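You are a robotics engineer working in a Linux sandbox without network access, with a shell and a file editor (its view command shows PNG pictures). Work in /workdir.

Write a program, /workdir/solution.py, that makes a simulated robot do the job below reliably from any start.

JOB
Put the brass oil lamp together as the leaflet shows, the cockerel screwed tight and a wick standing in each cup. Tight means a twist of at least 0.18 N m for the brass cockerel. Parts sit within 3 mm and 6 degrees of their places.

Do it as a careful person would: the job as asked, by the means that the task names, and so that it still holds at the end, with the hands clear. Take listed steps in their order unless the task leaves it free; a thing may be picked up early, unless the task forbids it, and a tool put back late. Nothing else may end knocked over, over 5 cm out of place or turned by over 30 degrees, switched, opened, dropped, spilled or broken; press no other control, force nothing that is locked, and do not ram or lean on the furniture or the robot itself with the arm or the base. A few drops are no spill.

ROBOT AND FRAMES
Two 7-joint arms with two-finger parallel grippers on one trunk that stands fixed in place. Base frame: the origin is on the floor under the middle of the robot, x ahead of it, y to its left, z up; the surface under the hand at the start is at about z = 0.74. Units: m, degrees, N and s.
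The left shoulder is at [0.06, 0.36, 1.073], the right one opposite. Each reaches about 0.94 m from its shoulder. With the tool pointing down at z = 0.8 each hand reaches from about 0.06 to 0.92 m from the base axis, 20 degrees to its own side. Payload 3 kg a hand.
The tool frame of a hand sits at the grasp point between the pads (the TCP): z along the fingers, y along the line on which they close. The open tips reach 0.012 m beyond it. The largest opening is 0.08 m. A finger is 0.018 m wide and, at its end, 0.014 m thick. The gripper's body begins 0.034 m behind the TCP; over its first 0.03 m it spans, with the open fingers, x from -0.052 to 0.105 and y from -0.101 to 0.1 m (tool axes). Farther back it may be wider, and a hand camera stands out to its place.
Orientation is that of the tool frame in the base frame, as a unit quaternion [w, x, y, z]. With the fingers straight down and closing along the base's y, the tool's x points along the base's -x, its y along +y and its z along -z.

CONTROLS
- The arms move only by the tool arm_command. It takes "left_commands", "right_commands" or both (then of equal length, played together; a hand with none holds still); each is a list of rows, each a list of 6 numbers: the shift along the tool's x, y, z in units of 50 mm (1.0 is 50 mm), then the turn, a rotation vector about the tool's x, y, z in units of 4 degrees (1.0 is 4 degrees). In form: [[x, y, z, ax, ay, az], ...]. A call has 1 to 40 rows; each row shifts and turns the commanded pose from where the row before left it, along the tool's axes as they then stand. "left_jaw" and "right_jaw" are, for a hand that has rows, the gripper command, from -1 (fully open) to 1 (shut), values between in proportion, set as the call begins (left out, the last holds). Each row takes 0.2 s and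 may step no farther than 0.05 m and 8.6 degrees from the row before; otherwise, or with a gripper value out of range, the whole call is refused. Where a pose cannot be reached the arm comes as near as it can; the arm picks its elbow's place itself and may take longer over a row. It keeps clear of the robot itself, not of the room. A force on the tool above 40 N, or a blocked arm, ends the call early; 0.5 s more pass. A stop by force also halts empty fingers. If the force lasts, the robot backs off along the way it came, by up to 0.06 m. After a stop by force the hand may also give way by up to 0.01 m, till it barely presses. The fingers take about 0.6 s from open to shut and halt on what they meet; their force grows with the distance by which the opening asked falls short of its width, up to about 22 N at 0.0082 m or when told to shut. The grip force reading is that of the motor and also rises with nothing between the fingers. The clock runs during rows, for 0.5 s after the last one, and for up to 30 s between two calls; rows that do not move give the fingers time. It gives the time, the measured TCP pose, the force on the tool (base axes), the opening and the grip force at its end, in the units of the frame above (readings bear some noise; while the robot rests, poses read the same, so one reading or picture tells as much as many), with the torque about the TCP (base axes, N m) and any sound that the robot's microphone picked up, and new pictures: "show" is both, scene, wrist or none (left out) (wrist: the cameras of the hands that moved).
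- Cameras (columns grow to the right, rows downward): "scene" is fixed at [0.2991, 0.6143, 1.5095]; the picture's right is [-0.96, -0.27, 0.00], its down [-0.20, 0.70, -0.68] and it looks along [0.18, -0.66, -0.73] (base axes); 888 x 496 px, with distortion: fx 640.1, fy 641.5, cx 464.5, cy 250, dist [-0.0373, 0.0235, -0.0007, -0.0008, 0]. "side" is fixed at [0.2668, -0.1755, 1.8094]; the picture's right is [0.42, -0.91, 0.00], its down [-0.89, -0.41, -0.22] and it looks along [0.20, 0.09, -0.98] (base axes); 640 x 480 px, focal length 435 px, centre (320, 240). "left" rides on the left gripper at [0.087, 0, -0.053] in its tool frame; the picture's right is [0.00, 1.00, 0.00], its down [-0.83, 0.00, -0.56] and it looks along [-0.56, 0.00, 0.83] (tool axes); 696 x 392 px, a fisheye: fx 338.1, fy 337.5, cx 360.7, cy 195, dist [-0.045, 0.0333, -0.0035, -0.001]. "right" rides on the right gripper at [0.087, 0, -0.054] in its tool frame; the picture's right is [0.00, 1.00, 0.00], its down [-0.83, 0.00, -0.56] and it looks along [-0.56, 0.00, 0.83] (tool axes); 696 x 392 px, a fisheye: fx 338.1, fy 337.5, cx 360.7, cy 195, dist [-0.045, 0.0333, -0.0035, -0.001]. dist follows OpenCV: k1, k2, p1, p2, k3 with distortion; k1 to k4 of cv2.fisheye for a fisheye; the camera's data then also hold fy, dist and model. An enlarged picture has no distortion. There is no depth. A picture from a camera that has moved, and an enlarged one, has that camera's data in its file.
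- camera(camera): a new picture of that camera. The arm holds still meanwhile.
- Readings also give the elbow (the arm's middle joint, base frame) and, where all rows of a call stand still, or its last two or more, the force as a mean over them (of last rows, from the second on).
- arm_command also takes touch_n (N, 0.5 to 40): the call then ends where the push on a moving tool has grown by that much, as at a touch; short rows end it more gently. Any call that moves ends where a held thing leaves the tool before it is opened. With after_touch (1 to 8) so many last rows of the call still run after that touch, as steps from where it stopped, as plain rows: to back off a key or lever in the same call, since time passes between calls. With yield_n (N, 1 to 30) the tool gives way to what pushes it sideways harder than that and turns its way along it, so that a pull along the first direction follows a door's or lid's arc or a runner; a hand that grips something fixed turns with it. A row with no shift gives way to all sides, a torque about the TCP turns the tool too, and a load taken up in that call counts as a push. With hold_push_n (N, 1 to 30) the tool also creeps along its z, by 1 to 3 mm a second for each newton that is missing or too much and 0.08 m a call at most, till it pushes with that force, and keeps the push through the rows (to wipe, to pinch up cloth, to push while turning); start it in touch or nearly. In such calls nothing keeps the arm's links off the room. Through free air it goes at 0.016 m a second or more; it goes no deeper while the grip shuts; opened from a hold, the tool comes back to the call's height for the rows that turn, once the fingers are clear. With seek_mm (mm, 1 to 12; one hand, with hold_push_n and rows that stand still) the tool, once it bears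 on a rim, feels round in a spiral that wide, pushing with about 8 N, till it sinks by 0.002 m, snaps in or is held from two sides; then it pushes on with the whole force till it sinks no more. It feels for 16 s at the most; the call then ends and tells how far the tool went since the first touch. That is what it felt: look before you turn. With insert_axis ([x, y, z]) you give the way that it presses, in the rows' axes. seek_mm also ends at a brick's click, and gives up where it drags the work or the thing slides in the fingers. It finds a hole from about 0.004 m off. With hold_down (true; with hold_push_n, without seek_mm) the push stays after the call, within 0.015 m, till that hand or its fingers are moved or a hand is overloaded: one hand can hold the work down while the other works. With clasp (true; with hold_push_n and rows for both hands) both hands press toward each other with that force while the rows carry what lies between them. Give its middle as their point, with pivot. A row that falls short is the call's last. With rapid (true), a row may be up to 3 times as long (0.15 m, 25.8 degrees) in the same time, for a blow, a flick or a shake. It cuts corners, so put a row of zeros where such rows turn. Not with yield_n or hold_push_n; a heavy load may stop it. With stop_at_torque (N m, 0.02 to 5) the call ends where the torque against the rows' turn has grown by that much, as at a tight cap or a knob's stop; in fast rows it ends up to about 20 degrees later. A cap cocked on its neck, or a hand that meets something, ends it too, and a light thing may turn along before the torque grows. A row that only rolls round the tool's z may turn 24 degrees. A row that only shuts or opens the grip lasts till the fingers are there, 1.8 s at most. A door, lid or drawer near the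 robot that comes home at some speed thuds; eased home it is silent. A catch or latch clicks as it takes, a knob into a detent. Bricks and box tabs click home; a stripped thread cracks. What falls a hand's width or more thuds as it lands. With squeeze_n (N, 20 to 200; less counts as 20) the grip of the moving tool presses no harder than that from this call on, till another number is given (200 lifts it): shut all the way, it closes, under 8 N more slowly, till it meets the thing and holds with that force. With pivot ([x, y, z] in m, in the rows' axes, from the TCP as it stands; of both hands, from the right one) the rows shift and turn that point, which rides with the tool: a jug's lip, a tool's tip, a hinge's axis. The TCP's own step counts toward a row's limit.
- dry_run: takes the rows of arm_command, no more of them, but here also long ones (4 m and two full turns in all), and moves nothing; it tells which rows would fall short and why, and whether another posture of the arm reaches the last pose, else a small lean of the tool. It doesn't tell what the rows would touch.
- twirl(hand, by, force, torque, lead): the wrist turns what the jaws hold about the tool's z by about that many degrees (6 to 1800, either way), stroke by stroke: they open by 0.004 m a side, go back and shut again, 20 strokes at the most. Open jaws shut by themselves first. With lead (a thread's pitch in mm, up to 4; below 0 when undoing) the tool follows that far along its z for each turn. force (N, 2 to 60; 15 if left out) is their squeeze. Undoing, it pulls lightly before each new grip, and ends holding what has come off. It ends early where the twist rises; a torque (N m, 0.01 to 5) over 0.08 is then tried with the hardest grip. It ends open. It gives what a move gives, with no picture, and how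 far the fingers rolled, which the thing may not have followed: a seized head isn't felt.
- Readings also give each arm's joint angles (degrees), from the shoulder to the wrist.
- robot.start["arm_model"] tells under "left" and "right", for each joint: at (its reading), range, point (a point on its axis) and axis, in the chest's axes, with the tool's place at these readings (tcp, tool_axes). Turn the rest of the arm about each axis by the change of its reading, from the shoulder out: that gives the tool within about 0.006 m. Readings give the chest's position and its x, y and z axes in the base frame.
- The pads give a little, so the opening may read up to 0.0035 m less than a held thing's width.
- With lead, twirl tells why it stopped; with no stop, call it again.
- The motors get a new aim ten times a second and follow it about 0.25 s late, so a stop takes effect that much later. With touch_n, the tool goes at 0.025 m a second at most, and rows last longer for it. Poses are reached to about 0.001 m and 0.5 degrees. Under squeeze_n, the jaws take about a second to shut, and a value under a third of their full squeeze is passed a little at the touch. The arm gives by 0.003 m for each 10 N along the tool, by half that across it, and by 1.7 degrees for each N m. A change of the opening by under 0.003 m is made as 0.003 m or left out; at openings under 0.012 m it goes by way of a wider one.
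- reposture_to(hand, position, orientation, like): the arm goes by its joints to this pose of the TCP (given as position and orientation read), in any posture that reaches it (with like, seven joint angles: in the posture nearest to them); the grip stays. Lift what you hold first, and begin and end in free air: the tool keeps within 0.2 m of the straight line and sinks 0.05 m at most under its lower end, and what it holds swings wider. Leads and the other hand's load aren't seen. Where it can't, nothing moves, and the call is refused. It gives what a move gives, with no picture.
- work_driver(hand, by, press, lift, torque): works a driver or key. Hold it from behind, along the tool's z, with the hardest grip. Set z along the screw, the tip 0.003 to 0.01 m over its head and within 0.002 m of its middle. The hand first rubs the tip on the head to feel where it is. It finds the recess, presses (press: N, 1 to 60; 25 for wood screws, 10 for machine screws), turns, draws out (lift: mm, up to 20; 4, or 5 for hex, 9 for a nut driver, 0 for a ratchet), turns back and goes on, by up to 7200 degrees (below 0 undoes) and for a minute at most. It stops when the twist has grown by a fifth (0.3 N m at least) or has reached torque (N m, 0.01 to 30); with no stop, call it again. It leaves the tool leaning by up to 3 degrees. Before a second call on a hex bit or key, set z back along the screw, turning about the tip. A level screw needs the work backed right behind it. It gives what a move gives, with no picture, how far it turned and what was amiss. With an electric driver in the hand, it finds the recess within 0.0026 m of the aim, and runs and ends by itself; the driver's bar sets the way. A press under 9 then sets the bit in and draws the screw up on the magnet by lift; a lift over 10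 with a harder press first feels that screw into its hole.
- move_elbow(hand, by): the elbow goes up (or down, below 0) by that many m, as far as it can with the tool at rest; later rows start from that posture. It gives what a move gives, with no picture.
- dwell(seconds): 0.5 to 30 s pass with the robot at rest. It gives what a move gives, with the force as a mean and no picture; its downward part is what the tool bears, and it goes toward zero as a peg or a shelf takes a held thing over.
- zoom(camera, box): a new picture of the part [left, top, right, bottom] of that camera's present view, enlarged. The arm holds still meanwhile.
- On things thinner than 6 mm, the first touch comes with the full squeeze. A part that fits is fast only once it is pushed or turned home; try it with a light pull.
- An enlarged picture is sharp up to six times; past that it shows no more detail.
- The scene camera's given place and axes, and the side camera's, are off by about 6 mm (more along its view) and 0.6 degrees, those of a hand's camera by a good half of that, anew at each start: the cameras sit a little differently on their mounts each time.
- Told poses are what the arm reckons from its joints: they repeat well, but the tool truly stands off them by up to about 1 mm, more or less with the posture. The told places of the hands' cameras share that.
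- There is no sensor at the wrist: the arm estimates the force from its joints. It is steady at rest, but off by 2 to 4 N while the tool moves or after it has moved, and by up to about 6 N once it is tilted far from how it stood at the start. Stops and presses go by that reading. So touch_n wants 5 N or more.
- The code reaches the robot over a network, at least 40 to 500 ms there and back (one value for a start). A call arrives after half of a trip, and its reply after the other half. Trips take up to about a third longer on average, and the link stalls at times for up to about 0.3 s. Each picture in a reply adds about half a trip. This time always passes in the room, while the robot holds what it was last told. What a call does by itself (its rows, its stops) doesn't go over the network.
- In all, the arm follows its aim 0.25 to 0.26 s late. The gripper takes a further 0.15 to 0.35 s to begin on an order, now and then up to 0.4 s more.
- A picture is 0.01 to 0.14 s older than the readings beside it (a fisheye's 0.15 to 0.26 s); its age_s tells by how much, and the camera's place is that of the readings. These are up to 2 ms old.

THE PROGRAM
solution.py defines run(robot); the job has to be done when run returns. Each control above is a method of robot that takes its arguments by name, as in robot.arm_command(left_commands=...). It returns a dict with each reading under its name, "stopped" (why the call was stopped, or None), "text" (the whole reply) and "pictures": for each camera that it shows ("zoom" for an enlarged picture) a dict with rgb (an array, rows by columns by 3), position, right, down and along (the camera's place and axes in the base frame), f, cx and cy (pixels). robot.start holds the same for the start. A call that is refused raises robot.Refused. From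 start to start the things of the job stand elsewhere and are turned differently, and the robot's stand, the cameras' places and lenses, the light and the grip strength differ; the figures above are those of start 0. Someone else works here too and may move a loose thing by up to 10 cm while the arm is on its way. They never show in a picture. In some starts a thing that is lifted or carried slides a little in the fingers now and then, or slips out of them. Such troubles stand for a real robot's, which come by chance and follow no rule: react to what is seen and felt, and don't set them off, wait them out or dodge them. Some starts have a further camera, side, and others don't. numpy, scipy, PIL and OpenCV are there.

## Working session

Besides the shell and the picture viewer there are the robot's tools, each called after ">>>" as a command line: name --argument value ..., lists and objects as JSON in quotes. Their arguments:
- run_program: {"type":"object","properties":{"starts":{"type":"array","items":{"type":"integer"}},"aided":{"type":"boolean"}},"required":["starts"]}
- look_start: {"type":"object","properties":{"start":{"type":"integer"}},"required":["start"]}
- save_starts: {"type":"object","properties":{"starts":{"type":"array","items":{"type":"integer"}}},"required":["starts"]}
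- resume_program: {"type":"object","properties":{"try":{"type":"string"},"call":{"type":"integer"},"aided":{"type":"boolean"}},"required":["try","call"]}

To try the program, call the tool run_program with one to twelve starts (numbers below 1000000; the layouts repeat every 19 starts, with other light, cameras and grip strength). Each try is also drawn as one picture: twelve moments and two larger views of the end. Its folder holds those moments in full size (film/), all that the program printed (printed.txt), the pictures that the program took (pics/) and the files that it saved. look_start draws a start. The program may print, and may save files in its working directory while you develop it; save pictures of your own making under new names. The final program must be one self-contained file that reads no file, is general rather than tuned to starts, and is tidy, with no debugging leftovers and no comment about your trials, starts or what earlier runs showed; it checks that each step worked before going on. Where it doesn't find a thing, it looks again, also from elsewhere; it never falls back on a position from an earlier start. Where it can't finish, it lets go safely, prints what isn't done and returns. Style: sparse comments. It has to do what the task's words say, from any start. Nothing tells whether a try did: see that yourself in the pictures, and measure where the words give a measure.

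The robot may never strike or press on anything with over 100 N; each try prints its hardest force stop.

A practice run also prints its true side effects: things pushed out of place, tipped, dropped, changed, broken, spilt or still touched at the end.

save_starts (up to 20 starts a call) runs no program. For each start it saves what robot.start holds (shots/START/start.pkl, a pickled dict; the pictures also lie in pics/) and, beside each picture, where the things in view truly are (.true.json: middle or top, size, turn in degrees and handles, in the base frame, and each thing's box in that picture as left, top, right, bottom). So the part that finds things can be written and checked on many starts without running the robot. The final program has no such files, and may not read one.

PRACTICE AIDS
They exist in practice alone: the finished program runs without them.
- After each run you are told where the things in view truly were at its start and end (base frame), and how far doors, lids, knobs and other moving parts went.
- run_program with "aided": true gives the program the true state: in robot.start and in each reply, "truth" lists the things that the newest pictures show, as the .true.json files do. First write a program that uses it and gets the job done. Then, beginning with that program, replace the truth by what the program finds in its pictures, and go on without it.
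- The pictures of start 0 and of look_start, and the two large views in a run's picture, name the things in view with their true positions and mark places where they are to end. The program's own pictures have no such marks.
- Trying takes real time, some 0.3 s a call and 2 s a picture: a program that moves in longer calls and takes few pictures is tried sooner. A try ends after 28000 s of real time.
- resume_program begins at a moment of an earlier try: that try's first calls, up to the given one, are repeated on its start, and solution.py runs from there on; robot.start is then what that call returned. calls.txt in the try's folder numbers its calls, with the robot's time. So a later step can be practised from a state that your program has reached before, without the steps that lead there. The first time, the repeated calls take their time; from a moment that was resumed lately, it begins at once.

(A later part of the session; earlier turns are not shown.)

>>> run_program --starts '[7,9,11,13,17,19,20,21,22,23,24,33]' --aided true

```text
start 7: the program ran to its end; ended at 900 s after 557 calls; force stops 0; side effects: none; picture: runs/014_start7/film.png
truly, at the start (base frame, m): lamp foot middle [0.662, -0.006, 0.831], turned 95.0 degrees; bulbous stem middle [0.569, -0.159, 0.768], turned -127.0 degrees; five-armed crown middle [0.685, 0.219, 0.751], turned 164.0 degrees; ribbed stem middle [0.541, -0.086, 0.761], turned 81.0 degrees; oil cup middle [0.803, -0.034, 0.751], turned -177.0 degrees; cotton wick middle [0.685, -0.214, 0.757], turned -88.0 degrees; oil cup middle [0.697, -0.136, 0.751], turned 169.0 degrees; cotton wick middle [0.54, -0.03, 0.757], turned 119.0 degrees; oil cup middle [0.781, 0.071, 0.751], turned -143.0 degrees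; cotton wick middle [0.753, -0.125, 0.757], turned -15.0 degrees; oil cup middle [0.457, -0.29, 0.751], turned -114.0 degrees; cotton wick middle [0.447, -0.125, 0.757], turned -84.0 degrees; oil cup middle [0.715, -0.299, 0.751], turned 150.0 degrees; cotton wick middle [0.438, -0.175, 0.757], turned 112.0 degrees; brass cockerel middle [0.448, -0.022, 0.774], turned -35.0 degrees; pittu tube middle [0.735, 0.38, 0.802], turned 90.0 degrees
truly, at the end (base frame, m): lamp foot middle [0.63, 0.03, 0.831], turned 94.0 degrees; bulbous stem middle [0.63, 0.03, 0.818], turned -106.0 degrees; five-armed crown middle [0.628, 0.037, 0.857], turned 18.0 degrees; ribbed stem middle [0.63, 0.031, 0.889], turned -19.0 degrees; oil cup middle [0.609, -0.032, 0.856], turned 139.0 degrees; cotton wick middle [0.564, 0.032, 0.873], turned -131.0 degrees; oil cup middle [0.683, -0.008, 0.856], turned -108.0 degrees; cotton wick middle [0.61, -0.033, 0.873], turned 132.0 degrees; oil cup middle [0.611, 0.093, 0.856], turned -111.0 degrees; cotton wick middle [0.859, -0.07, 0.746], turned 121.0 degrees; oil cup middle [0.684, 0.069, 0.856], turned -153.0 degrees; cotton wick middle [0.611, 0.094, 0.873], turned -83.0 degrees; oil cup middle [0.565, 0.032, 0.856], turned -165.0 degrees; cotton wick middle [0.683, 0.07, 0.873], turned 43.0 degrees; brass cockerel middle [0.63, 0.031, 0.944], turned -49.0 degrees; oil cake middle [0.568, -0.511, 0.762], turned -90.0 degrees
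Setback: stopped in row 4 (right hand): the held thing left the tool; the commanded pose is now the measured one.
Setback: no hand can bring the wick to its place.
Setback: no hand can bring the wick to its place.
Setback: no hand can bring the wick to its place.
Setback: no hand can bring the wick to its place.
^^^^^^^^^^^^^^^^^^^^^^^^^^^^
SystemError: too many setbacks

FAILED 557 calls 900.3 s

start 9: the program ran to its end; ended at 834 s after 551 calls; force stops 0; side effects: none; picture: runs/014_start9/film.png
truly, at the start (base frame, m): lamp foot middle [0.752, 0.021, 0.831], turned 170.0 degrees; bulbous stem middle [0.665, 0.156, 0.768], turned -8.0 degrees; five-armed crown middle [0.765, 0.306, 0.751], turned -179.0 degrees; ribbed stem middle [0.495, 0.28, 0.761], turned 159.0 degrees; oil cup middle [0.63, 0.239, 0.751], turned -172.0 degrees; cotton wick middle [0.693, -0.102, 0.757], turned -173.0 degrees; oil cup middle [0.783, -0.111, 0.751], turned 149.0 degrees; cotton wick middle [0.539, -0.047, 0.757], turned 167.0 degrees; oil cup middle [0.474, 0.156, 0.751], turned -49.0 degrees; cotton wick middle [0.751, -0.196, 0.757], turned -131.0 degrees; oil cup middle [0.469, 0.067, 0.751], turned -114.0 degrees; cotton wick middle [0.76, 0.194, 0.757], turned 47.0 degrees; oil cup middle [0.511, -0.116, 0.751], turned 169.0 degrees; cotton wick middle [0.572, -0.21, 0.757], turned 93.0 degrees; brass cockerel middle [0.638, 0.338, 0.774], turned 0.0 degrees; biscuit middle [0.609, -0.339, 0.756], turned -90.0 degrees
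truly, at the end (base frame, m): lamp foot middle [0.66, 0.029, 0.831], turned 168.0 degrees; bulbous stem middle [0.66, 0.029, 0.818], turned -18.0 degrees; five-armed crown middle [0.665, 0.025, 0.857], turned -127.0 degrees; ribbed stem middle [0.66, 0.028, 0.889], turned 148.0 degrees; oil cup middle [0.595, 0.029, 0.856], turned -128.0 degrees; cotton wick middle [0.595, 0.03, 0.873], turned 111.0 degrees; oil cup middle [0.713, -0.011, 0.856], turned -128.0 degrees; cotton wick middle [0.64, -0.034, 0.873], turned 179.0 degrees; oil cup middle [0.641, 0.091, 0.856], turned -77.0 degrees; cotton wick middle [0.713, -0.011, 0.873], turned -4.0 degrees; oil cup middle [0.639, -0.033, 0.856], turned -103.0 degrees; cotton wick middle [0.76, 0.194, 0.757], turned 47.0 degrees; oil cup middle [0.714, 0.067, 0.856], turned 99.0 degrees; cotton wick middle [0.642, 0.09, 0.873], turned 94.0 degrees; brass cockerel middle [0.66, 0.029, 0.944], turned -45.0 degrees; tube cap middle [0.645, 0.48, 0.757], turned 90.0 degrees
truly, parts that move: red box left front ear turns from 90 (shut) to 0 (open) degrees: -0 at the start, -0 to -0 on the way, -0 at the end
Setback: the cup has moved.
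Setback: the wick is not where it was seen.
Setback: no hand can bring the wick to its place.
Setback: no hand can bring the wick to its place.
Setback: no hand can bring the wick to its place.
^^^^^^^^^^^^^^^^^^^^^^^^^^^^
SystemError: too many setbacks

FAILED 551 calls 834.4 s

start 11: the program ran to its end; ended at 400 s after 260 calls; force stops 0; side effects: none; picture: runs/014_start11/film.png
truly, at the start (base frame, m): lamp foot middle [0.639, 0.124, 0.831], turned 88.0 degrees; bulbous stem middle [0.572, -0.013, 0.768], turned -17.0 degrees; five-armed crown middle [0.606, 0.32, 0.751], turned -167.0 degrees; ribbed stem middle [0.481, 0.188, 0.761], turned -163.0 degrees; oil cup middle [0.701, -0.016, 0.751], turned -167.0 degrees; cotton wick middle [0.704, -0.186, 0.757], turned -64.0 degrees; oil cup middle [0.513, 0.085, 0.751], turned 67.0 degrees; cotton wick middle [0.441, -0.009, 0.757], turned -96.0 degrees; oil cup middle [0.772, -0.167, 0.751], turned -104.0 degrees; cotton wick middle [0.681, -0.069, 0.757], turned 162.0 degrees; oil cup middle [0.778, 0.044, 0.751], turned -168.0 degrees; cotton wick middle [0.62, -0.22, 0.757], turned 0.0 degrees; oil cup middle [0.606, -0.118, 0.751], turned -65.0 degrees; cotton wick middle [0.806, -0.071, 0.757], turned 13.0 degrees; brass cockerel middle [0.764, 0.168, 0.774], turned 82.0 degrees; biscuit middle [0.609, -0.339, 0.756], turned -90.0 degrees
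truly, at the end (base frame, m): lamp foot middle [0.639, 0.124, 0.831], turned 88.0 degrees; bulbous stem middle [0.639, 0.124, 0.818], turned -7.0 degrees; five-armed crown middle [0.643, 0.119, 0.857], turned -150.0 degrees; ribbed stem middle [0.64, 0.124, 0.889], turned -167.0 degrees; oil cup middle [0.701, -0.016, 0.751], turned -167.0 degrees; cotton wick middle [0.704, -0.186, 0.757], turned -64.0 degrees; oil cup middle [0.513, 0.085, 0.751], turned 67.0 degrees; cotton wick middle [0.441, -0.009, 0.757], turned -96.0 degrees; oil cup middle [0.772, -0.167, 0.751], turned -104.0 degrees; cotton wick middle [0.681, -0.069, 0.757], turned 162.0 degrees; oil cup middle [0.512, 0.002, 0.751], turned -137.0 degrees; cotton wick middle [0.62, -0.22, 0.757], turned 0.0 degrees; oil cup middle [0.606, -0.118, 0.751], turned -65.0 degrees; cotton wick middle [0.806, -0.071, 0.757], turned 13.0 degrees; brass cockerel middle [0.539, -0.051, 0.75], turned 113.0 degrees; red box left front ear middle [0.507, -0.513, 0.741], turned to -0.0 degrees (shut 90.0, open 0.0)
truly, parts that move: red box left front ear turns from 90 (shut) to 0 (open) degrees: -0 at the start, -0 to -0 on the way, -0 at the end
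Setback: stopped in row 4 (left hand): the held thing left the tool; the commanded pose is now the measured one.
Setback: no hand can bring the cockerel to its place.
Setback: no hand can bring the cockerel to its place.
Setback: no hand can bring the cockerel to its place.
Setback: no hand can bring the cockerel to its place.
^^^^^^^^^^^^^^^^^^^^^^^^^^^^
SystemError: too many setbacks

FAILED 260 calls 400.2 s

start 13: the program ran to its end; ended at 746 s after 480 calls; force stops 0; side effects: none; picture: runs/014_start13/film.png
truly, at the start (base frame, m): lamp foot middle [0.628, -0.046, 0.831], turned 100.0 degrees; bulbous stem middle [0.5, 0.113, 0.768], turned -1.0 degrees; five-armed crown middle [0.674, 0.19, 0.751], turned 85.0 degrees; ribbed stem middle [0.495, 0.223, 0.761], turned 117.0 degrees; oil cup middle [0.476, -0.186, 0.751], turned 99.0 degrees; cotton wick middle [0.763, -0.156, 0.757], turned 70.0 degrees; oil cup middle [0.406, -0.253, 0.751], turned -15.0 degrees; cotton wick middle [0.563, -0.362, 0.757], turned -23.0 degrees; oil cup middle [0.484, -0.004, 0.751], turned 147.0 degrees; cotton wick middle [0.468, -0.278, 0.757], turned 135.0 degrees; oil cup middle [0.767, -0.099, 0.751], turned -84.0 degrees; cotton wick middle [0.636, -0.312, 0.757], turned -39.0 degrees; oil cup middle [0.624, -0.186, 0.751], turned -30.0 degrees; cotton wick middle [0.438, -0.372, 0.757], turned 99.0 degrees; brass cockerel middle [0.396, 0.072, 0.774], turned -119.0 degrees; pittu tube middle [0.685, 0.33, 0.802], turned 90.0 degrees
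truly, at the end (base frame, m): lamp foot middle [0.63, -0.03, 0.831], turned 97.0 degrees; bulbous stem middle [0.63, -0.029, 0.818], turned -8.0 degrees; five-armed crown middle [0.629, -0.023, 0.857], turned 16.0 degrees; ribbed stem middle [0.63, -0.029, 0.889], turned 91.0 degrees; oil cup middle [0.613, 0.034, 0.856], turned 116.0 degrees; cotton wick middle [0.565, -0.028, 0.873], turned 55.0 degrees; oil cup middle [0.685, 0.007, 0.856], turned -85.0 degrees; cotton wick middle [0.607, -0.091, 0.873], turned 62.0 degrees; oil cup middle [0.607, -0.091, 0.856], turned 174.0 degrees; cotton wick middle [0.686, 0.007, 0.873], turned 124.0 degrees; oil cup middle [0.682, -0.07, 0.856], turned 13.0 degrees; cotton wick middle [0.681, -0.07, 0.873], turned 131.0 degrees; oil cup middle [0.565, -0.027, 0.856], turned -76.0 degrees; cotton wick middle [0.614, 0.034, 0.873], turned 131.0 degrees; brass cockerel middle [0.63, -0.029, 0.944], turned -46.0 degrees; sieve disc middle [0.505, 0.5, 0.752], turned 90.0 degrees
Setback: the bulbous stem has moved.
DONE 480 calls 745.7 s

start 17: the program ran to its end; ended at 892 s after 441 calls; force stops 0; side effects: none; picture: runs/014_start17/film.png
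truly, at the start (base frame, m): lamp foot middle [0.58, -0.07, 0.831], turned 176.0 degrees; bulbous stem middle [0.481, 0.054, 0.768], turned 142.0 degrees; five-armed crown middle [0.66, 0.131, 0.751], turned -10.0 degrees; ribbed stem middle [0.52, 0.246, 0.761], turned 20.0 degrees; oil cup middle [0.762, -0.155, 0.751], turned -90.0 degrees; cotton wick middle [0.462, -0.161, 0.757], turned -42.0 degrees; oil cup middle [0.426, -0.326, 0.751], turned 5.0 degrees; cotton wick middle [0.711, -0.073, 0.757], turned -23.0 degrees; oil cup middle [0.45, -0.048, 0.751], turned 34.0 degrees; cotton wick middle [0.397, -0.228, 0.757], turned -64.0 degrees; oil cup middle [0.54, -0.366, 0.751], turned -53.0 degrees; cotton wick middle [0.546, -0.178, 0.757], turned -152.0 degrees; oil cup middle [0.623, -0.329, 0.751], turned -144.0 degrees; cotton wick middle [0.69, -0.146, 0.757], turned 52.0 degrees; brass cockerel middle [0.496, 0.19, 0.774], turned -150.0 degrees; sieve disc middle [0.505, 0.33, 0.752], turned 90.0 degrees
truly, at the end (base frame, m): lamp foot middle [0.579, -0.068, 0.831], turned 175.0 degrees; bulbous stem middle [0.579, -0.068, 0.818], turned 126.0 degrees; five-armed crown middle [0.582, -0.062, 0.857], turned -19.0 degrees; ribbed stem middle [0.58, -0.068, 0.889], turned 4.0 degrees; oil cup middle [0.601, -0.005, 0.856], turned -48.0 degrees; cotton wick middle [0.527, -0.027, 0.873], turned -62.0 degrees; oil cup middle [0.527, -0.028, 0.856], turned 73.0 degrees; cotton wick middle [0.599, -0.131, 0.873], turned -51.0 degrees; oil cup middle [0.599, -0.131, 0.856], turned 111.0 degrees; cotton wick middle [0.601, -0.005, 0.873], turned -75.0 degrees; oil cup middle [0.525, -0.106, 0.856], turned 42.0 degrees; cotton wick middle [0.526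, -0.106, 0.873], turned -163.0 degrees; oil cup middle [0.645, -0.068, 0.856], turned 80.0 degrees; cotton wick middle [0.645, -0.068, 0.873], turned 81.0 degrees; brass cockerel middle [0.579, -0.068, 0.944], turned -52.0 degrees; sieve disc middle [0.505, 0.5, 0.752], turned 90.0 degrees
DONE 441 calls 891.3 s

start 19: the program ran to its end; ended at 733 s after 428 calls; force stops 0; side effects: none; picture: runs/014_start19/film.png
truly, at the start (base frame, m): lamp foot middle [0.524, -0.005, 0.831], turned 175.0 degrees; bulbous stem middle [0.392, 0.044, 0.768], turned 140.0 degrees; five-armed crown middle [0.599, 0.192, 0.751], turned 74.0 degrees; ribbed stem middle [0.366, -0.02, 0.761], turned 21.0 degrees; oil cup middle [0.659, -0.188, 0.751], turned 59.0 degrees; cotton wick middle [0.626, -0.089, 0.757], turned -165.0 degrees; oil cup middle [0.349, -0.237, 0.751], turned 101.0 degrees; cotton wick middle [0.427, -0.231, 0.757], turned 33.0 degrees; oil cup middle [0.358, -0.107, 0.751], turned 69.0 degrees; cotton wick middle [0.544, -0.3, 0.757], turned 96.0 degrees; oil cup middle [0.574, -0.167, 0.751], turned 7.0 degrees; cotton wick middle [0.463, -0.113, 0.757], turned -157.0 degrees; oil cup middle [0.53, -0.242, 0.751], turned 3.0 degrees; cotton wick middle [0.588, -0.243, 0.757], turned 151.0 degrees; brass cockerel middle [0.305, 0.11, 0.774], turned -74.0 degrees; biscuit middle [0.459, -0.439, 0.756], turned -90.0 degrees
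truly, at the end (base frame, m): lamp foot middle [0.523, -0.004, 0.831], turned 175.0 degrees; bulbous stem middle [0.523, -0.005, 0.818], turned 140.0 degrees; five-armed crown middle [0.518, -0.001, 0.857], turned 53.0 degrees; ribbed stem middle [0.522, -0.005, 0.889], turned -26.0 degrees; oil cup middle [0.543, -0.068, 0.856], turned 106.0 degrees; cotton wick middle [0.473, 0.035, 0.873], turned 116.0 degrees; oil cup middle [0.545, 0.058, 0.856], turned 112.0 degrees; cotton wick middle [0.468, -0.044, 0.873], turned -69.0 degrees; oil cup middle [0.471, 0.035, 0.856], turned 76.0 degrees; cotton wick middle [0.545, 0.057, 0.873], turned 32.0 degrees; oil cup middle [0.588, -0.005, 0.856], turned 140.0 degrees; cotton wick middle [0.542, -0.067, 0.873], turned -95.0 degrees; oil cup middle [0.468, -0.043, 0.856], turned -98.0 degrees; cotton wick middle [0.588, -0.005, 0.873], turned -27.0 degrees; brass cockerel middle [0.523, -0.004, 0.944], turned -50.0 degrees; oil cake middle [0.418, -0.511, 0.762], turned -90.0 degrees
DONE 428 calls 732.7 s

start 20: the program ran to its end; ended at 799 s after 453 calls; force stops 0; side effects: none; picture: runs/014_start20/film.png
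truly, at the start (base frame, m): lamp foot middle [0.568, 0.042, 0.831], turned 91.0 degrees; bulbous stem middle [0.445, 0.175, 0.768], turned 83.0 degrees; five-armed crown middle [0.615, 0.241, 0.751], turned -103.0 degrees; ribbed stem middle [0.431, 0.113, 0.761], turned -114.0 degrees; oil cup middle [0.407, -0.24, 0.751], turned -71.0 degrees; cotton wick middle [0.407, -0.119, 0.757], turned 57.0 degrees; oil cup middle [0.411, -0.048, 0.751], turned -82.0 degrees; cotton wick middle [0.386, 0.005, 0.757], turned -5.0 degrees; oil cup middle [0.694, -0.263, 0.751], turned 13.0 degrees; cotton wick middle [0.676, -0.079, 0.757], turned 78.0 degrees; oil cup middle [0.541, -0.176, 0.751], turned -23.0 degrees; cotton wick middle [0.664, 0.002, 0.757], turned 11.0 degrees; oil cup middle [0.641, -0.182, 0.751], turned 148.0 degrees; cotton wick middle [0.61, -0.25, 0.757], turned 101.0 degrees; brass cockerel middle [0.343, 0.233, 0.774], turned -19.0 degrees; pittu tube middle [0.635, 0.43, 0.802], turned 90.0 degrees
truly, at the end (base frame, m): lamp foot middle [0.569, 0.042, 0.831], turned 90.0 degrees; bulbous stem middle [0.569, 0.043, 0.818], turned 80.0 degrees; five-armed crown middle [0.575, 0.044, 0.857], turned -79.0 degrees; ribbed stem middle [0.569, 0.043, 0.889], turned -117.0 degrees; oil cup middle [0.508, 0.07, 0.856], turned 11.0 degrees; cotton wick middle [0.576, 0.109, 0.873], turned 20.0 degrees; oil cup middle [0.634, 0.056, 0.856], turned 155.0 degrees; cotton wick middle [0.601, -0.016, 0.873], turned 56.0 degrees; oil cup middle [0.523, -0.006, 0.856], turned 121.0 degrees; cotton wick middle [0.507, 0.07, 0.873], turned 84.0 degrees; oil cup middle [0.577, 0.109, 0.856], turned -104.0 degrees; cotton wick middle [0.523, -0.006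, 0.873], turned -109.0 degrees; oil cup middle [0.601, -0.016, 0.856], turned -137.0 degrees; cotton wick middle [0.635, 0.057, 0.873], turned -17.0 degrees; brass cockerel middle [0.569, 0.043, 0.944], turned -69.0 degrees; oil cake middle [0.468, -0.461, 0.762], turned -90.0 degrees
DONE 453 calls 798.5 s

start 21: the program ran to its end; ended at 873 s after 533 calls; force stops 0; side effects: none; picture: runs/014_start21/film.png
truly, at the start (base frame, m): lamp foot middle [0.678, 0.056, 0.831], turned -35.0 degrees; bulbous stem middle [0.493, 0.037, 0.768], turned 99.0 degrees; five-armed crown middle [0.716, 0.294, 0.751], turned -89.0 degrees; ribbed stem middle [0.396, 0.022, 0.761], turned 63.0 degrees; oil cup middle [0.411, 0.195, 0.751], turned -113.0 degrees; cotton wick middle [0.734, -0.204, 0.757], turned -163.0 degrees; oil cup middle [0.62, -0.261, 0.751], turned -56.0 degrees; cotton wick middle [0.772, -0.204, 0.757], turned -85.0 degrees; oil cup middle [0.391, -0.143, 0.751], turned 143.0 degrees; cotton wick middle [0.455, -0.215, 0.757], turned -146.0 degrees; oil cup middle [0.415, -0.066, 0.751], turned -135.0 degrees; cotton wick middle [0.639, -0.187, 0.757], turned 87.0 degrees; oil cup middle [0.592, -0.13, 0.751], turned -80.0 degrees; cotton wick middle [0.782, -0.279, 0.757], turned -103.0 degrees; brass cockerel middle [0.476, 0.115, 0.774], turned -145.0 degrees; biscuit middle [0.559, -0.389, 0.756], turned -90.0 degrees
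truly, at the end (base frame, m): lamp foot middle [0.678, 0.056, 0.831], turned -35.0 degrees; bulbous stem middle [0.678, 0.056, 0.818], turned 105.0 degrees; five-armed crown middle [0.684, 0.052, 0.857], turned -126.0 degrees; ribbed stem middle [0.678, 0.056, 0.889], turned 83.0 degrees; oil cup middle [0.732, 0.094, 0.856], turned -163.0 degrees; cotton wick middle [0.658, -0.008, 0.873], turned -106.0 degrees; oil cup middle [0.612, 0.056, 0.856], turned 4.0 degrees; cotton wick middle [0.732, 0.016, 0.873], turned 43.0 degrees; oil cup middle [0.732, 0.017, 0.856], turned 151.0 degrees; cotton wick middle [0.613, 0.056, 0.873], turned -59.0 degrees; oil cup middle [0.658, -0.007, 0.856], turned -153.0 degrees; cotton wick middle [0.659, 0.118, 0.873], turned 39.0 degrees; oil cup middle [0.659, 0.12, 0.856], turned -122.0 degrees; cotton wick middle [0.782, -0.279, 0.757], turned -103.0 degrees; brass cockerel middle [0.678, 0.057, 0.944], turned -47.0 degrees; oil cake middle [0.518, -0.461, 0.762], turned -90.0 degrees
Setback: stopped in row 4 (left hand): the held thing left the tool; the commanded pose is now the measured one.
Setback: stopped in row 4 (right hand): the held thing left the tool; the commanded pose is now the measured one.
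Setback: the cup has slipped out.
Setback: no hand can bring the wick to its place.
Setback: no hand can bring the wick to its place.
^^^^^^^^^^^^^^^^^^^^^^^^^^^^
SystemError: too many setbacks

FAILED 533 calls 872.7 s

start 22: the program ran to its end; ended at 1013 s after 593 calls; force stops 0; side effects: none; picture: runs/014_start22/film.png
truly, at the start (base frame, m): lamp foot middle [0.438, -0.034, 0.831], turned -5.0 degrees; bulbous stem middle [0.49, -0.22, 0.768], turned -86.0 degrees; five-armed crown middle [0.629, 0.17, 0.751], turned -102.0 degrees; ribbed stem middle [0.356, 0.14, 0.761], turned 49.0 degrees; oil cup middle [0.696, 0.015, 0.751], turned 160.0 degrees; cotton wick middle [0.407, -0.31, 0.757], turned 163.0 degrees; oil cup middle [0.593, -0.244, 0.751], turned 84.0 degrees; cotton wick middle [0.554, -0.005, 0.757], turned 28.0 degrees; oil cup middle [0.628, -0.038, 0.751], turned 92.0 degrees; cotton wick middle [0.678, -0.131, 0.757], turned 148.0 degrees; oil cup middle [0.561, -0.129, 0.751], turned -144.0 degrees; cotton wick middle [0.512, -0.292, 0.757], turned 5.0 degrees; oil cup middle [0.35, -0.165, 0.751], turned 57.0 degrees; cotton wick middle [0.656, -0.233, 0.757], turned -28.0 degrees; brass cockerel middle [0.435, 0.162, 0.774], turned -164.0 degrees; fudge middle [0.591, -0.439, 0.758], turned -6.0 degrees
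truly, at the end (base frame, m): lamp foot middle [0.438, -0.034, 0.831], turned -5.0 degrees; bulbous stem middle [0.438, -0.034, 0.818], turned 60.0 degrees; five-armed crown middle [0.444, -0.032, 0.857], turned -77.0 degrees; ribbed stem middle [0.438, -0.034, 0.889], turned 77.0 degrees; oil cup middle [0.378, -0.008, 0.856], turned -179.0 degrees; cotton wick middle [0.394, -0.084, 0.873], turned -154.0 degrees; oil cup middle [0.395, -0.083, 0.856], turned 73.0 degrees; cotton wick middle [0.502, -0.02, 0.873], turned 74.0 degrees; oil cup middle [0.443, 0.032, 0.856], turned 117.0 degrees; cotton wick middle [0.443, 0.03, 0.873], turned -24.0 degrees; oil cup middle [0.502, -0.019, 0.856], turned -71.0 degrees; cotton wick middle [0.472, -0.09, 0.873], turned 135.0 degrees; oil cup middle [0.472, -0.09, 0.856], turned 58.0 degrees; cotton wick middle [0.379, -0.007, 0.873], turned -37.0 degrees; brass cockerel middle [0.437, -0.033, 0.944], turned -56.0 degrees; oil cake middle [0.468, -0.511, 0.762], turned -90.0 degrees
Setback: the bulbous stem has moved.
Setback: no hand can bring the wick to its place.
Setback: stopped in row 5 (left hand): the held thing left the tool; the commanded pose is now the measured one.
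DONE 593 calls 1012.8 s

start 23: the program ran to its end; ended at 818 s after 415 calls; force stops 0; side effects: none; picture: runs/014_start23/film.png
truly, at the start (base frame, m): lamp foot middle [0.709, 0.117, 0.831], turned 174.0 degrees; bulbous stem middle [0.48, 0.38, 0.768], turned -83.0 degrees; five-armed crown middle [0.718, 0.354, 0.751], turned 8.0 degrees; ribbed stem middle [0.407, 0.144, 0.761], turned -157.0 degrees; oil cup middle [0.545, -0.077, 0.751], turned 88.0 degrees; cotton wick middle [0.584, 0.021, 0.757], turned -129.0 degrees; oil cup middle [0.413, -0.171, 0.751], turned 7.0 degrees; cotton wick middle [0.52, 0.01, 0.757], turned 89.0 degrees; oil cup middle [0.552, 0.11, 0.751], turned -5.0 degrees; cotton wick middle [0.453, -0.026, 0.757], turned -18.0 degrees; oil cup middle [0.471, 0.074, 0.751], turned 153.0 degrees; cotton wick middle [0.706, -0.1, 0.757], turned 2.0 degrees; oil cup middle [0.628, -0.113, 0.751], turned 164.0 degrees; cotton wick middle [0.697, -0.054, 0.757], turned -29.0 degrees; brass cockerel middle [0.5, 0.258, 0.774], turned 37.0 degrees; biscuit middle [0.559, -0.289, 0.756], turned -90.0 degrees
truly, at the end (base frame, m): lamp foot middle [0.71, 0.116, 0.831], turned 174.0 degrees; bulbous stem middle [0.71, 0.116, 0.818], turned -103.0 degrees; five-armed crown middle [0.71, 0.122, 0.857], turned 5.0 degrees; ribbed stem middle [0.71, 0.116, 0.889], turned -148.0 degrees; oil cup middle [0.754, 0.066, 0.856], turned 131.0 degrees; cotton wick middle [0.677, 0.058, 0.873], turned -130.0 degrees; oil cup middle [0.646, 0.13, 0.856], turned 86.0 degrees; cotton wick middle [0.646, 0.131, 0.873], turned 139.0 degrees; oil cup middle [0.676, 0.058, 0.856], turned 39.0 degrees; cotton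 wick middle [0.705, 0.181, 0.873], turned -43.0 degrees; oil cup middle [0.705, 0.181, 0.856], turned 129.0 degrees; cotton wick middle [0.771, 0.143, 0.873], turned -108.0 degrees; oil cup middle [0.771, 0.143, 0.856], turned 37.0 degrees; cotton wick middle [0.755, 0.065, 0.873], turned -2.0 degrees; brass cockerel middle [0.71, 0.116, 0.944], turned -27.0 degrees; red box left front ear middle [0.457, -0.463, 0.741], turned to -0.0 degrees (shut 90.0, open 0.0)
truly, parts that move: red box left front ear turns from 90 (shut) to 0 (open) degrees: -0 at the start, -0 to -0 on the way, -0 at the end
DONE 415 calls 817.6 s

start 24: the program ran to its end; ended at 766 s after 477 calls; force stops 0; side effects: none; picture: runs/014_start24/film.png
truly, at the start (base frame, m): lamp foot middle [0.569, 0.098, 0.831], turned 88.0 degrees; bulbous stem middle [0.363, 0.355, 0.768], turned 88.0 degrees; five-armed crown middle [0.517, 0.307, 0.751], turned -170.0 degrees; ribbed stem middle [0.392, 0.114, 0.761], turned 136.0 degrees; oil cup middle [0.394, -0.22, 0.751], turned -114.0 degrees; cotton wick middle [0.449, 0.041, 0.757], turned -101.0 degrees; oil cup middle [0.76, -0.15, 0.751], turned -103.0 degrees; cotton wick middle [0.687, -0.087, 0.757], turned -18.0 degrees; oil cup middle [0.648, -0.236, 0.751], turned 137.0 degrees; cotton wick middle [0.343, -0.034, 0.757], turned 143.0 degrees; oil cup middle [0.516, -0.166, 0.751], turned -174.0 degrees; cotton wick middle [0.698, -0.17, 0.757], turned -116.0 degrees; oil cup middle [0.414, -0.079, 0.751], turned 81.0 degrees; cotton wick middle [0.577, -0.137, 0.757], turned -86.0 degrees; brass cockerel middle [0.439, 0.176, 0.774], turned -77.0 degrees; biscuit middle [0.509, -0.339, 0.756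], turned -90.0 degrees
truly, at the end (base frame, m): lamp foot middle [0.569, 0.098, 0.831], turned 88.0 degrees; bulbous stem middle [0.569, 0.097, 0.818], turned 152.0 degrees; five-armed crown middle [0.573, 0.092, 0.857], turned -150.0 degrees; ribbed stem middle [0.569, 0.097, 0.889], turned 175.0 degrees; oil cup middle [0.577, 0.163, 0.856], turned -120.0 degrees; cotton wick middle [0.577, 0.164, 0.873], turned 178.0 degrees; oil cup middle [0.602, 0.041, 0.856], turned 2.0 degrees; cotton wick middle [0.602, 0.041, 0.873], turned 56.0 degrees; oil cup middle [0.633, 0.111, 0.856], turned 43.0 degrees; cotton wick middle [0.633, 0.111, 0.873], turned 27.0 degrees; oil cup middle [0.51, 0.125, 0.856], turned -101.0 degrees; cotton wick middle [0.523, 0.049, 0.873], turned -38.0 degrees; oil cup middle [0.524, 0.049, 0.856], turned 68.0 degrees; cotton wick middle [0.51, 0.124, 0.873], turned -110.0 degrees; brass cockerel middle [0.569, 0.098, 0.944], turned -46.0 degrees; red box left front ear middle [0.407, -0.513, 0.741], turned to -0.0 degrees (shut 90.0, open 0.0)
truly, parts that move: red box left front ear turns from 90 (shut) to 0 (open) degrees: -0 at the start, -0 to -0 on the way, -0 at the end
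DONE 477 calls 765.9 s

start 33: the program ran to its end; ended at 803 s after 475 calls; force stops 0; side effects: none; picture: runs/014_start33/film.png
truly, at the start (base frame, m): lamp foot middle [0.561, 0.174, 0.831], turned -19.0 degrees; bulbous stem middle [0.351, 0.186, 0.768], turned 46.0 degrees; five-armed crown middle [0.577, 0.376, 0.751], turned -5.0 degrees; ribbed stem middle [0.425, 0.391, 0.761], turned -59.0 degrees; oil cup middle [0.395, 0.013, 0.751], turned 175.0 degrees; cotton wick middle [0.638, 0.018, 0.757], turned 66.0 degrees; oil cup middle [0.536, -0.129, 0.751], turned -2.0 degrees; cotton wick middle [0.697, -0.082, 0.757], turned 175.0 degrees; oil cup middle [0.459, -0.072, 0.751], turned -71.0 degrees; cotton wick middle [0.531, 0.022, 0.757], turned 92.0 degrees; oil cup middle [0.603, -0.052, 0.751], turned -170.0 degrees; cotton wick middle [0.457, -0.132, 0.757], turned -36.0 degrees; oil cup middle [0.348, -0.064, 0.751], turned 174.0 degrees; cotton wick middle [0.442, 0.109, 0.757], turned -99.0 degrees; brass cockerel middle [0.423, 0.291, 0.774], turned 39.0 degrees; fudge middle [0.591, -0.289, 0.758], turned -6.0 degrees
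truly, at the end (base frame, m): lamp foot middle [0.561, 0.174, 0.831], turned -20.0 degrees; bulbous stem middle [0.561, 0.174, 0.818], turned 40.0 degrees; five-armed crown middle [0.561, 0.18, 0.857], turned 5.0 degrees; ribbed stem middle [0.561, 0.173, 0.889], turned -81.0 degrees; oil cup middle [0.527, 0.117, 0.856], turned 143.0 degrees; cotton wick middle [0.527, 0.116, 0.873], turned 66.0 degrees; oil cup middle [0.496, 0.189, 0.856], turned 74.0 degrees; cotton wick middle [0.622, 0.199, 0.873], turned 33.0 degrees; oil cup middle [0.623, 0.199, 0.856], turned -139.0 degrees; cotton wick middle [0.605, 0.122, 0.873], turned 161.0 degrees; oil cup middle [0.556, 0.239, 0.856], turned -91.0 degrees; cotton wick middle [0.556, 0.24, 0.873], turned -47.0 degrees; oil cup middle [0.604, 0.123, 0.856], turned -158.0 degrees; cotton wick middle [0.496, 0.189, 0.873], turned -96.0 degrees; brass cockerel middle [0.562, 0.174, 0.944], turned 155.0 degrees; red box left front ear middle [0.407, -0.463, 0.741], turned to -0.0 degrees (shut 90.0, open 0.0)
truly, parts that move: red box left front ear turns from 90 (shut) to 0 (open) degrees: -0 at the start, -0 to -0 on the way, -0 at the end
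Setback: stopped in row 4 (left hand): the held thing left the tool; the commanded pose is now the measured one.
Setback: the cup has slipped out.
DONE 475 calls 802.5 s
```

```bash
cd /workdir; cat dev/mm.txt | cut -c1-300; for s in 9 21 22; do echo "== $s"; grep -B7 -m2 -E "SETBACK (no hand|the wick is not)" runs/014_start$s/log.txt | grep -v -E "fit (cup|lamp)|lower|elbow" | cut -c1-230; done
```

```text
41: 3 FAIL 34s @[ 0.43 -0.03] bul crl ril *coc[0.46 0.11]* [cocl1.0] [cocl1.0] [cocl1.0] [cocl1.0] [cocl1.0] [cocl1.0] [cocl1.0] [cocl1.0] [cocl1.0] [cocl1.0] [cocl1.0] [cocl1.0] [cocl1.0] [cocl1.0] [cocl1.0] [cocl1.0] [cocl1.0] [cocl1.0] [cocl1.0] [cocl1.0] [cocl1.0] [cocl1.0] [cocl1.0] [cocl1.0] [
79: 3 FAIL 7s @[ 0.43 -0.03] bul crl ril *coc[0.39 0.13]* SETBACK no hand can bring the cockerel to its place cup[ 0.62 -0.04] cup[ 0.59 -0.24] cup[0.69 0.02] wic[ 0.55 -0.  ]
106: 11 FAIL 19s @[0.63 0.06] bul *cup[0.84 0.12]* <foot [0.64 0.13]>[0.63 0.06]> [cupr0.9] crl ril col.9 cur.9 cur.9 cul.9 cul.9 SETBACK no hand can bring the cup to its place wic[ 0.62 -0.22] cup[0.84 0.12] wic[ 0.44 -0.  ] wic[ 0.7  -0.19]
119: 5 FAIL 6s @[0.56 0.09] bur.8 crl *rib[0.48 0.12]* SETBACK no hand can bring the ribbed stem to its place rib[0.48 0.12] coc[0.44 0.17] cup[ 0.65 -0.24] cup[ 0.76 -0.15]
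173: 2 FAIL 5s @[0.68 0.06] bul crl ril col cul.9 cul.9 cur.9 cul.7 cur.5 wil wil *wic[ 0.85 -0.26]* wir [wicr0.3] wir SETBACK no hand can bring the wick to its place wic[ 0.85 -0.26]
157 ok
== 9
[429 660s]    fit wick s=0.63 d(10.4 -0.8) turn 0.0 err(-115.1 373.4 0.0) tilt0 0.0s
[429 660s]    fit wick/108 s=0.45 d(12.3 10.9) turn -172.6 err(-113.2 385.0 0.0) tilt0 0.9s
[429 660s]    best_way -> 0.8 0.1s
[431 660s] take wick left ease 0.80 (0.645 0.567 0.772 y5 t-18) -> place 10 (0.714 0.067 0.888 y-100 t-18)
[434 670s]    fit wick s=0.27 d(-5.3 -12.0) turn 0.0 err(-120.4 361.4 0.0) tilt0 0.0s
[434 670s]    fit wick/90 s=0.36 d(-9.4 -2.5) turn -40.3 err(-124.5 370.9 0.0) tilt0 0.9s
[434 670s]    fit wick/108 s=0.38 d(-7.6 -2.1) turn -56.6 err(-122.7 371.3 0.0) tilt0 0.9s
[434 670s] SETBACK the wick is not where it was seen
--
[457 700s]    examine -> 10 None 0.1s
[461 705s]    fit wick s=0.19 d(-5.0 10.4) turn 0.0 err(66.6 -12.1 -0.0) tilt0 0.0s
[461 705s]    examine -> 10 None 0.1s
[461 705s]    find_loose -> True wic/90:0.73(0.638,0.490) 1.9s
[461 705s]    way_aside -> wick [0.638 0.49 ] None 1.1s
[461 705s] SETBACK no hand can bring the wick to its place
== 21
[473 787s]    load wick True took d(0.0 -0.3 0.0) sw 0.0 err(0.1 -0.1 0.5) tilt2 | s=0.63 d(0.0 -0.3 0.0) sw 0.0 | s=0.80 d(1.9 -0.2 -1.9) sw 2.7
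[479 794s]    fit wick s=0.95 d(-0.5 -1.4) turn -0.0 err(-0.8 -0.6 0.0) tilt0 0.0s
[479 794s]    examine -> 14 1.5 0.1s
[479 794s]    way_aside -> wick [0.593 0.422] None 1.1s
[479 794s] SETBACK no hand can bring the wick to its place
--
[502 826s]    examine -> 10 None 0.1s
[506 832s]    fit wick s=0.18 d(-4.5 10.4) turn 0.0 err(68.9 -13.2 -0.0) tilt0 0.0s
[506 832s]    examine -> 10 None 0.1s
[506 832s]    find_loose -> True wic/90:0.78(0.594,0.597) 2.8s
[506 832s]    way_aside -> wick [0.594 0.597] None 1.2s
[506 832s] SETBACK no hand can bring the wick to its place
== 22
[419 736s]    load wick True took d(-0.0 1.3 -0.0) sw 0.0 err(0.8 -2.5 -1.3) tilt0 | s=0.78 d(-0.0 1.3 -0.0) sw 0.0 | s=0.87 d(1.0 1.4 -0.8) sw 1.7
[425 742s]    fit wick s=0.98 d(0.1 0.0) turn -0.0 err(0.6 -3.3 0.0) tilt0 0.0s
[425 742s]    examine -> 14 0.1 0.1s
[425 742s]    way_aside -> wick [0.534 0.465] None 1.3s
[425 742s] SETBACK no hand can bring the wick to its place
```

```bash
cd /workdir; for s in 7 11 21 22 33; do echo "== $s"; grep -B2 -A5 -E "SETBACK (stopped|the cup has slipped)" runs/014_start$s/log.txt | grep -v -E "fit (cup|lamp)|lower|elbow|still_there|SETBACK stop|site_at|best_way" | cut -c1-200; done
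```

```text
== 7
[424 710s]    grasp -> gap 0.0043 off(0.5 -0.5 0.0) grip 33.9 0.1s
[425 711s]    arm right {} [0.7224, -0.1556, 0.8608] F [-2.1, 1.5, -0.7] Mz -0.01 gap 0.0 the held thing left the tool; the comman  
[430 718s]    TRUTH new cotton wick [0.859, -0.07, 0.746] tilt 108 [0.729, 0.764]
[448 742s]    fit wick s=0.28 d(3.0 11.8) turn -0.0 err(4.6 -66.5 -0.0) tilt0 0.0s
== 11
[142 220s]    grasp -> gap 0.0077 off(0.3 -0.7 0.4) grip 38.0 0.1s
[143 221s]    arm left {} [0.4497, -0.0901, 0.8896] F [-2.2, -2.1, -1.4] Mz 0.09 gap 0.0 the held thing left the tool; the comman  
[148 229s]    TRUTH new brass cockerel [0.539, -0.051, 0.75] tilt 102 [0.728, 0.773]
[165 250s]    fit cockerel s=0.32 d(-2.9 5.8) turn 97.1 err(97.9 181.5 182.0) tilt102 1.7s
[165 250s]    examine -> 4 None 1.7s
[168 255s]    fit cockerel s=0.30 d(-8.2 -3.0) turn 20.2 err(92.6 172.7 182.0) tilt102 1.6s
== 21
[69 113s]    grasp -> gap 0.0273 off(-0.4 -0.7 -0.2) grip 31.0 0.1s
[70 115s]    arm left {} [0.7106, 0.294, 0.8597] F [1.9, -0.8, 0.9] Mz 0.12 gap 0.0 the held thing left the tool; the comman  
[74 121s]    TRUTH new five-armed crown [0.719, 0.297, 0.751] tilt 0 [0.74, 0.762]
[91 144s]    fit crown s=0.07 d(-8.0 -6.1) turn -16.6 err(-42.2 -246.3 106.0) tilt0 0.7s
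[91 144s]    examine -> 2 None 0.7s
[94 149s]    fit crown s=0.07 d(0.5 0.0) turn 3.4 err(-33.8 -240.2 106.0) tilt0 0.7s
--
[352 609s]    grasp -> gap 0.0429 off(0.7 -0.2 0.2) grip 30.6 0.1s
[353 610s]    arm right {} [0.3904, -0.1701, 0.8549] F [-1.0, -0.3, -1.0] Mz -0.05 gap 0.0162 the held thing left the tool; the comman  
[357 617s] SETBACK the cup has slipped out
[361 623s]    TRUTH new oil cup [0.4, -0.159, 0.751] tilt 0 [0.74, 0.762]
[375 640s]    find_loose -> True wic:0.89(0.453,-0.217) wic:0.86(0.638,-0.188) cup:0.85(0.398,-0.160) wic:0.80(0.735,-0.206) wic/90:0.78(0.593,0.422) wic/108:0.77(0.780,-0.210) 3.2s
[378 650s] take cup right ease 0.71 (0.398 -0.160 0.759 y90 t-18) -> place 9 (0.732 0.017 0.864 y-246 t-18)
== 22
[454 789s]    grasp -> gap 0.0044 off(0.2 0.2 0.0) grip 38.0 0.1s
[456 792s]    arm left {} [0.4203, -0.2877, 1.0641] F [-0.8, 1.1, -0.2] Mz -0.07 gap 0.0 the held thing left the tool; the comman [('heard', 'thud')] 
[460 799s]    TRUTH new cotton wick [0.449, -0.268, 0.746] tilt 108 [0.731, 0.762]
[477 822s]    fit wick s=0.34 d(7.3 9.2) turn 0.0 err(-69.5 14.0 0.0) tilt0 0.0s
[477 822s]    examine -> 13 None 0.1s
== 33
[247 466s]    grasp -> gap 0.0425 off(-0.3 -0.1 -0.5) grip 44.0 0.1s
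[248 468s]    arm left {} [0.3887, 0.0387, 0.8549] F [-0.1, 0.0, 1.8] Mz 0.05 gap 0.0136 the held thing left the tool; the comman  
[253 476s] SETBACK the cup has slipped out
[258 484s]    TRUTH new oil cup [0.378, 0.021, 0.751] tilt 0 [0.74, 0.762]
[272 504s]    find_loose -> True cup:0.92(0.604,-0.053) cup:0.88(0.536,-0.132) wic:0.87(0.456,-0.135) cup:0.85(0.378,0.020) cup:0.83(0.347,-0.065) wic:0.83(0.441,0.108) wic:0.82(0.531,0.020) wic:0.81(
[275 511s] take cup right ease 1.13 (0.347 -0.065 0.759 y90 t-18) -> place 9 (0.605 0.123 0.864 y-229 t-18)
```

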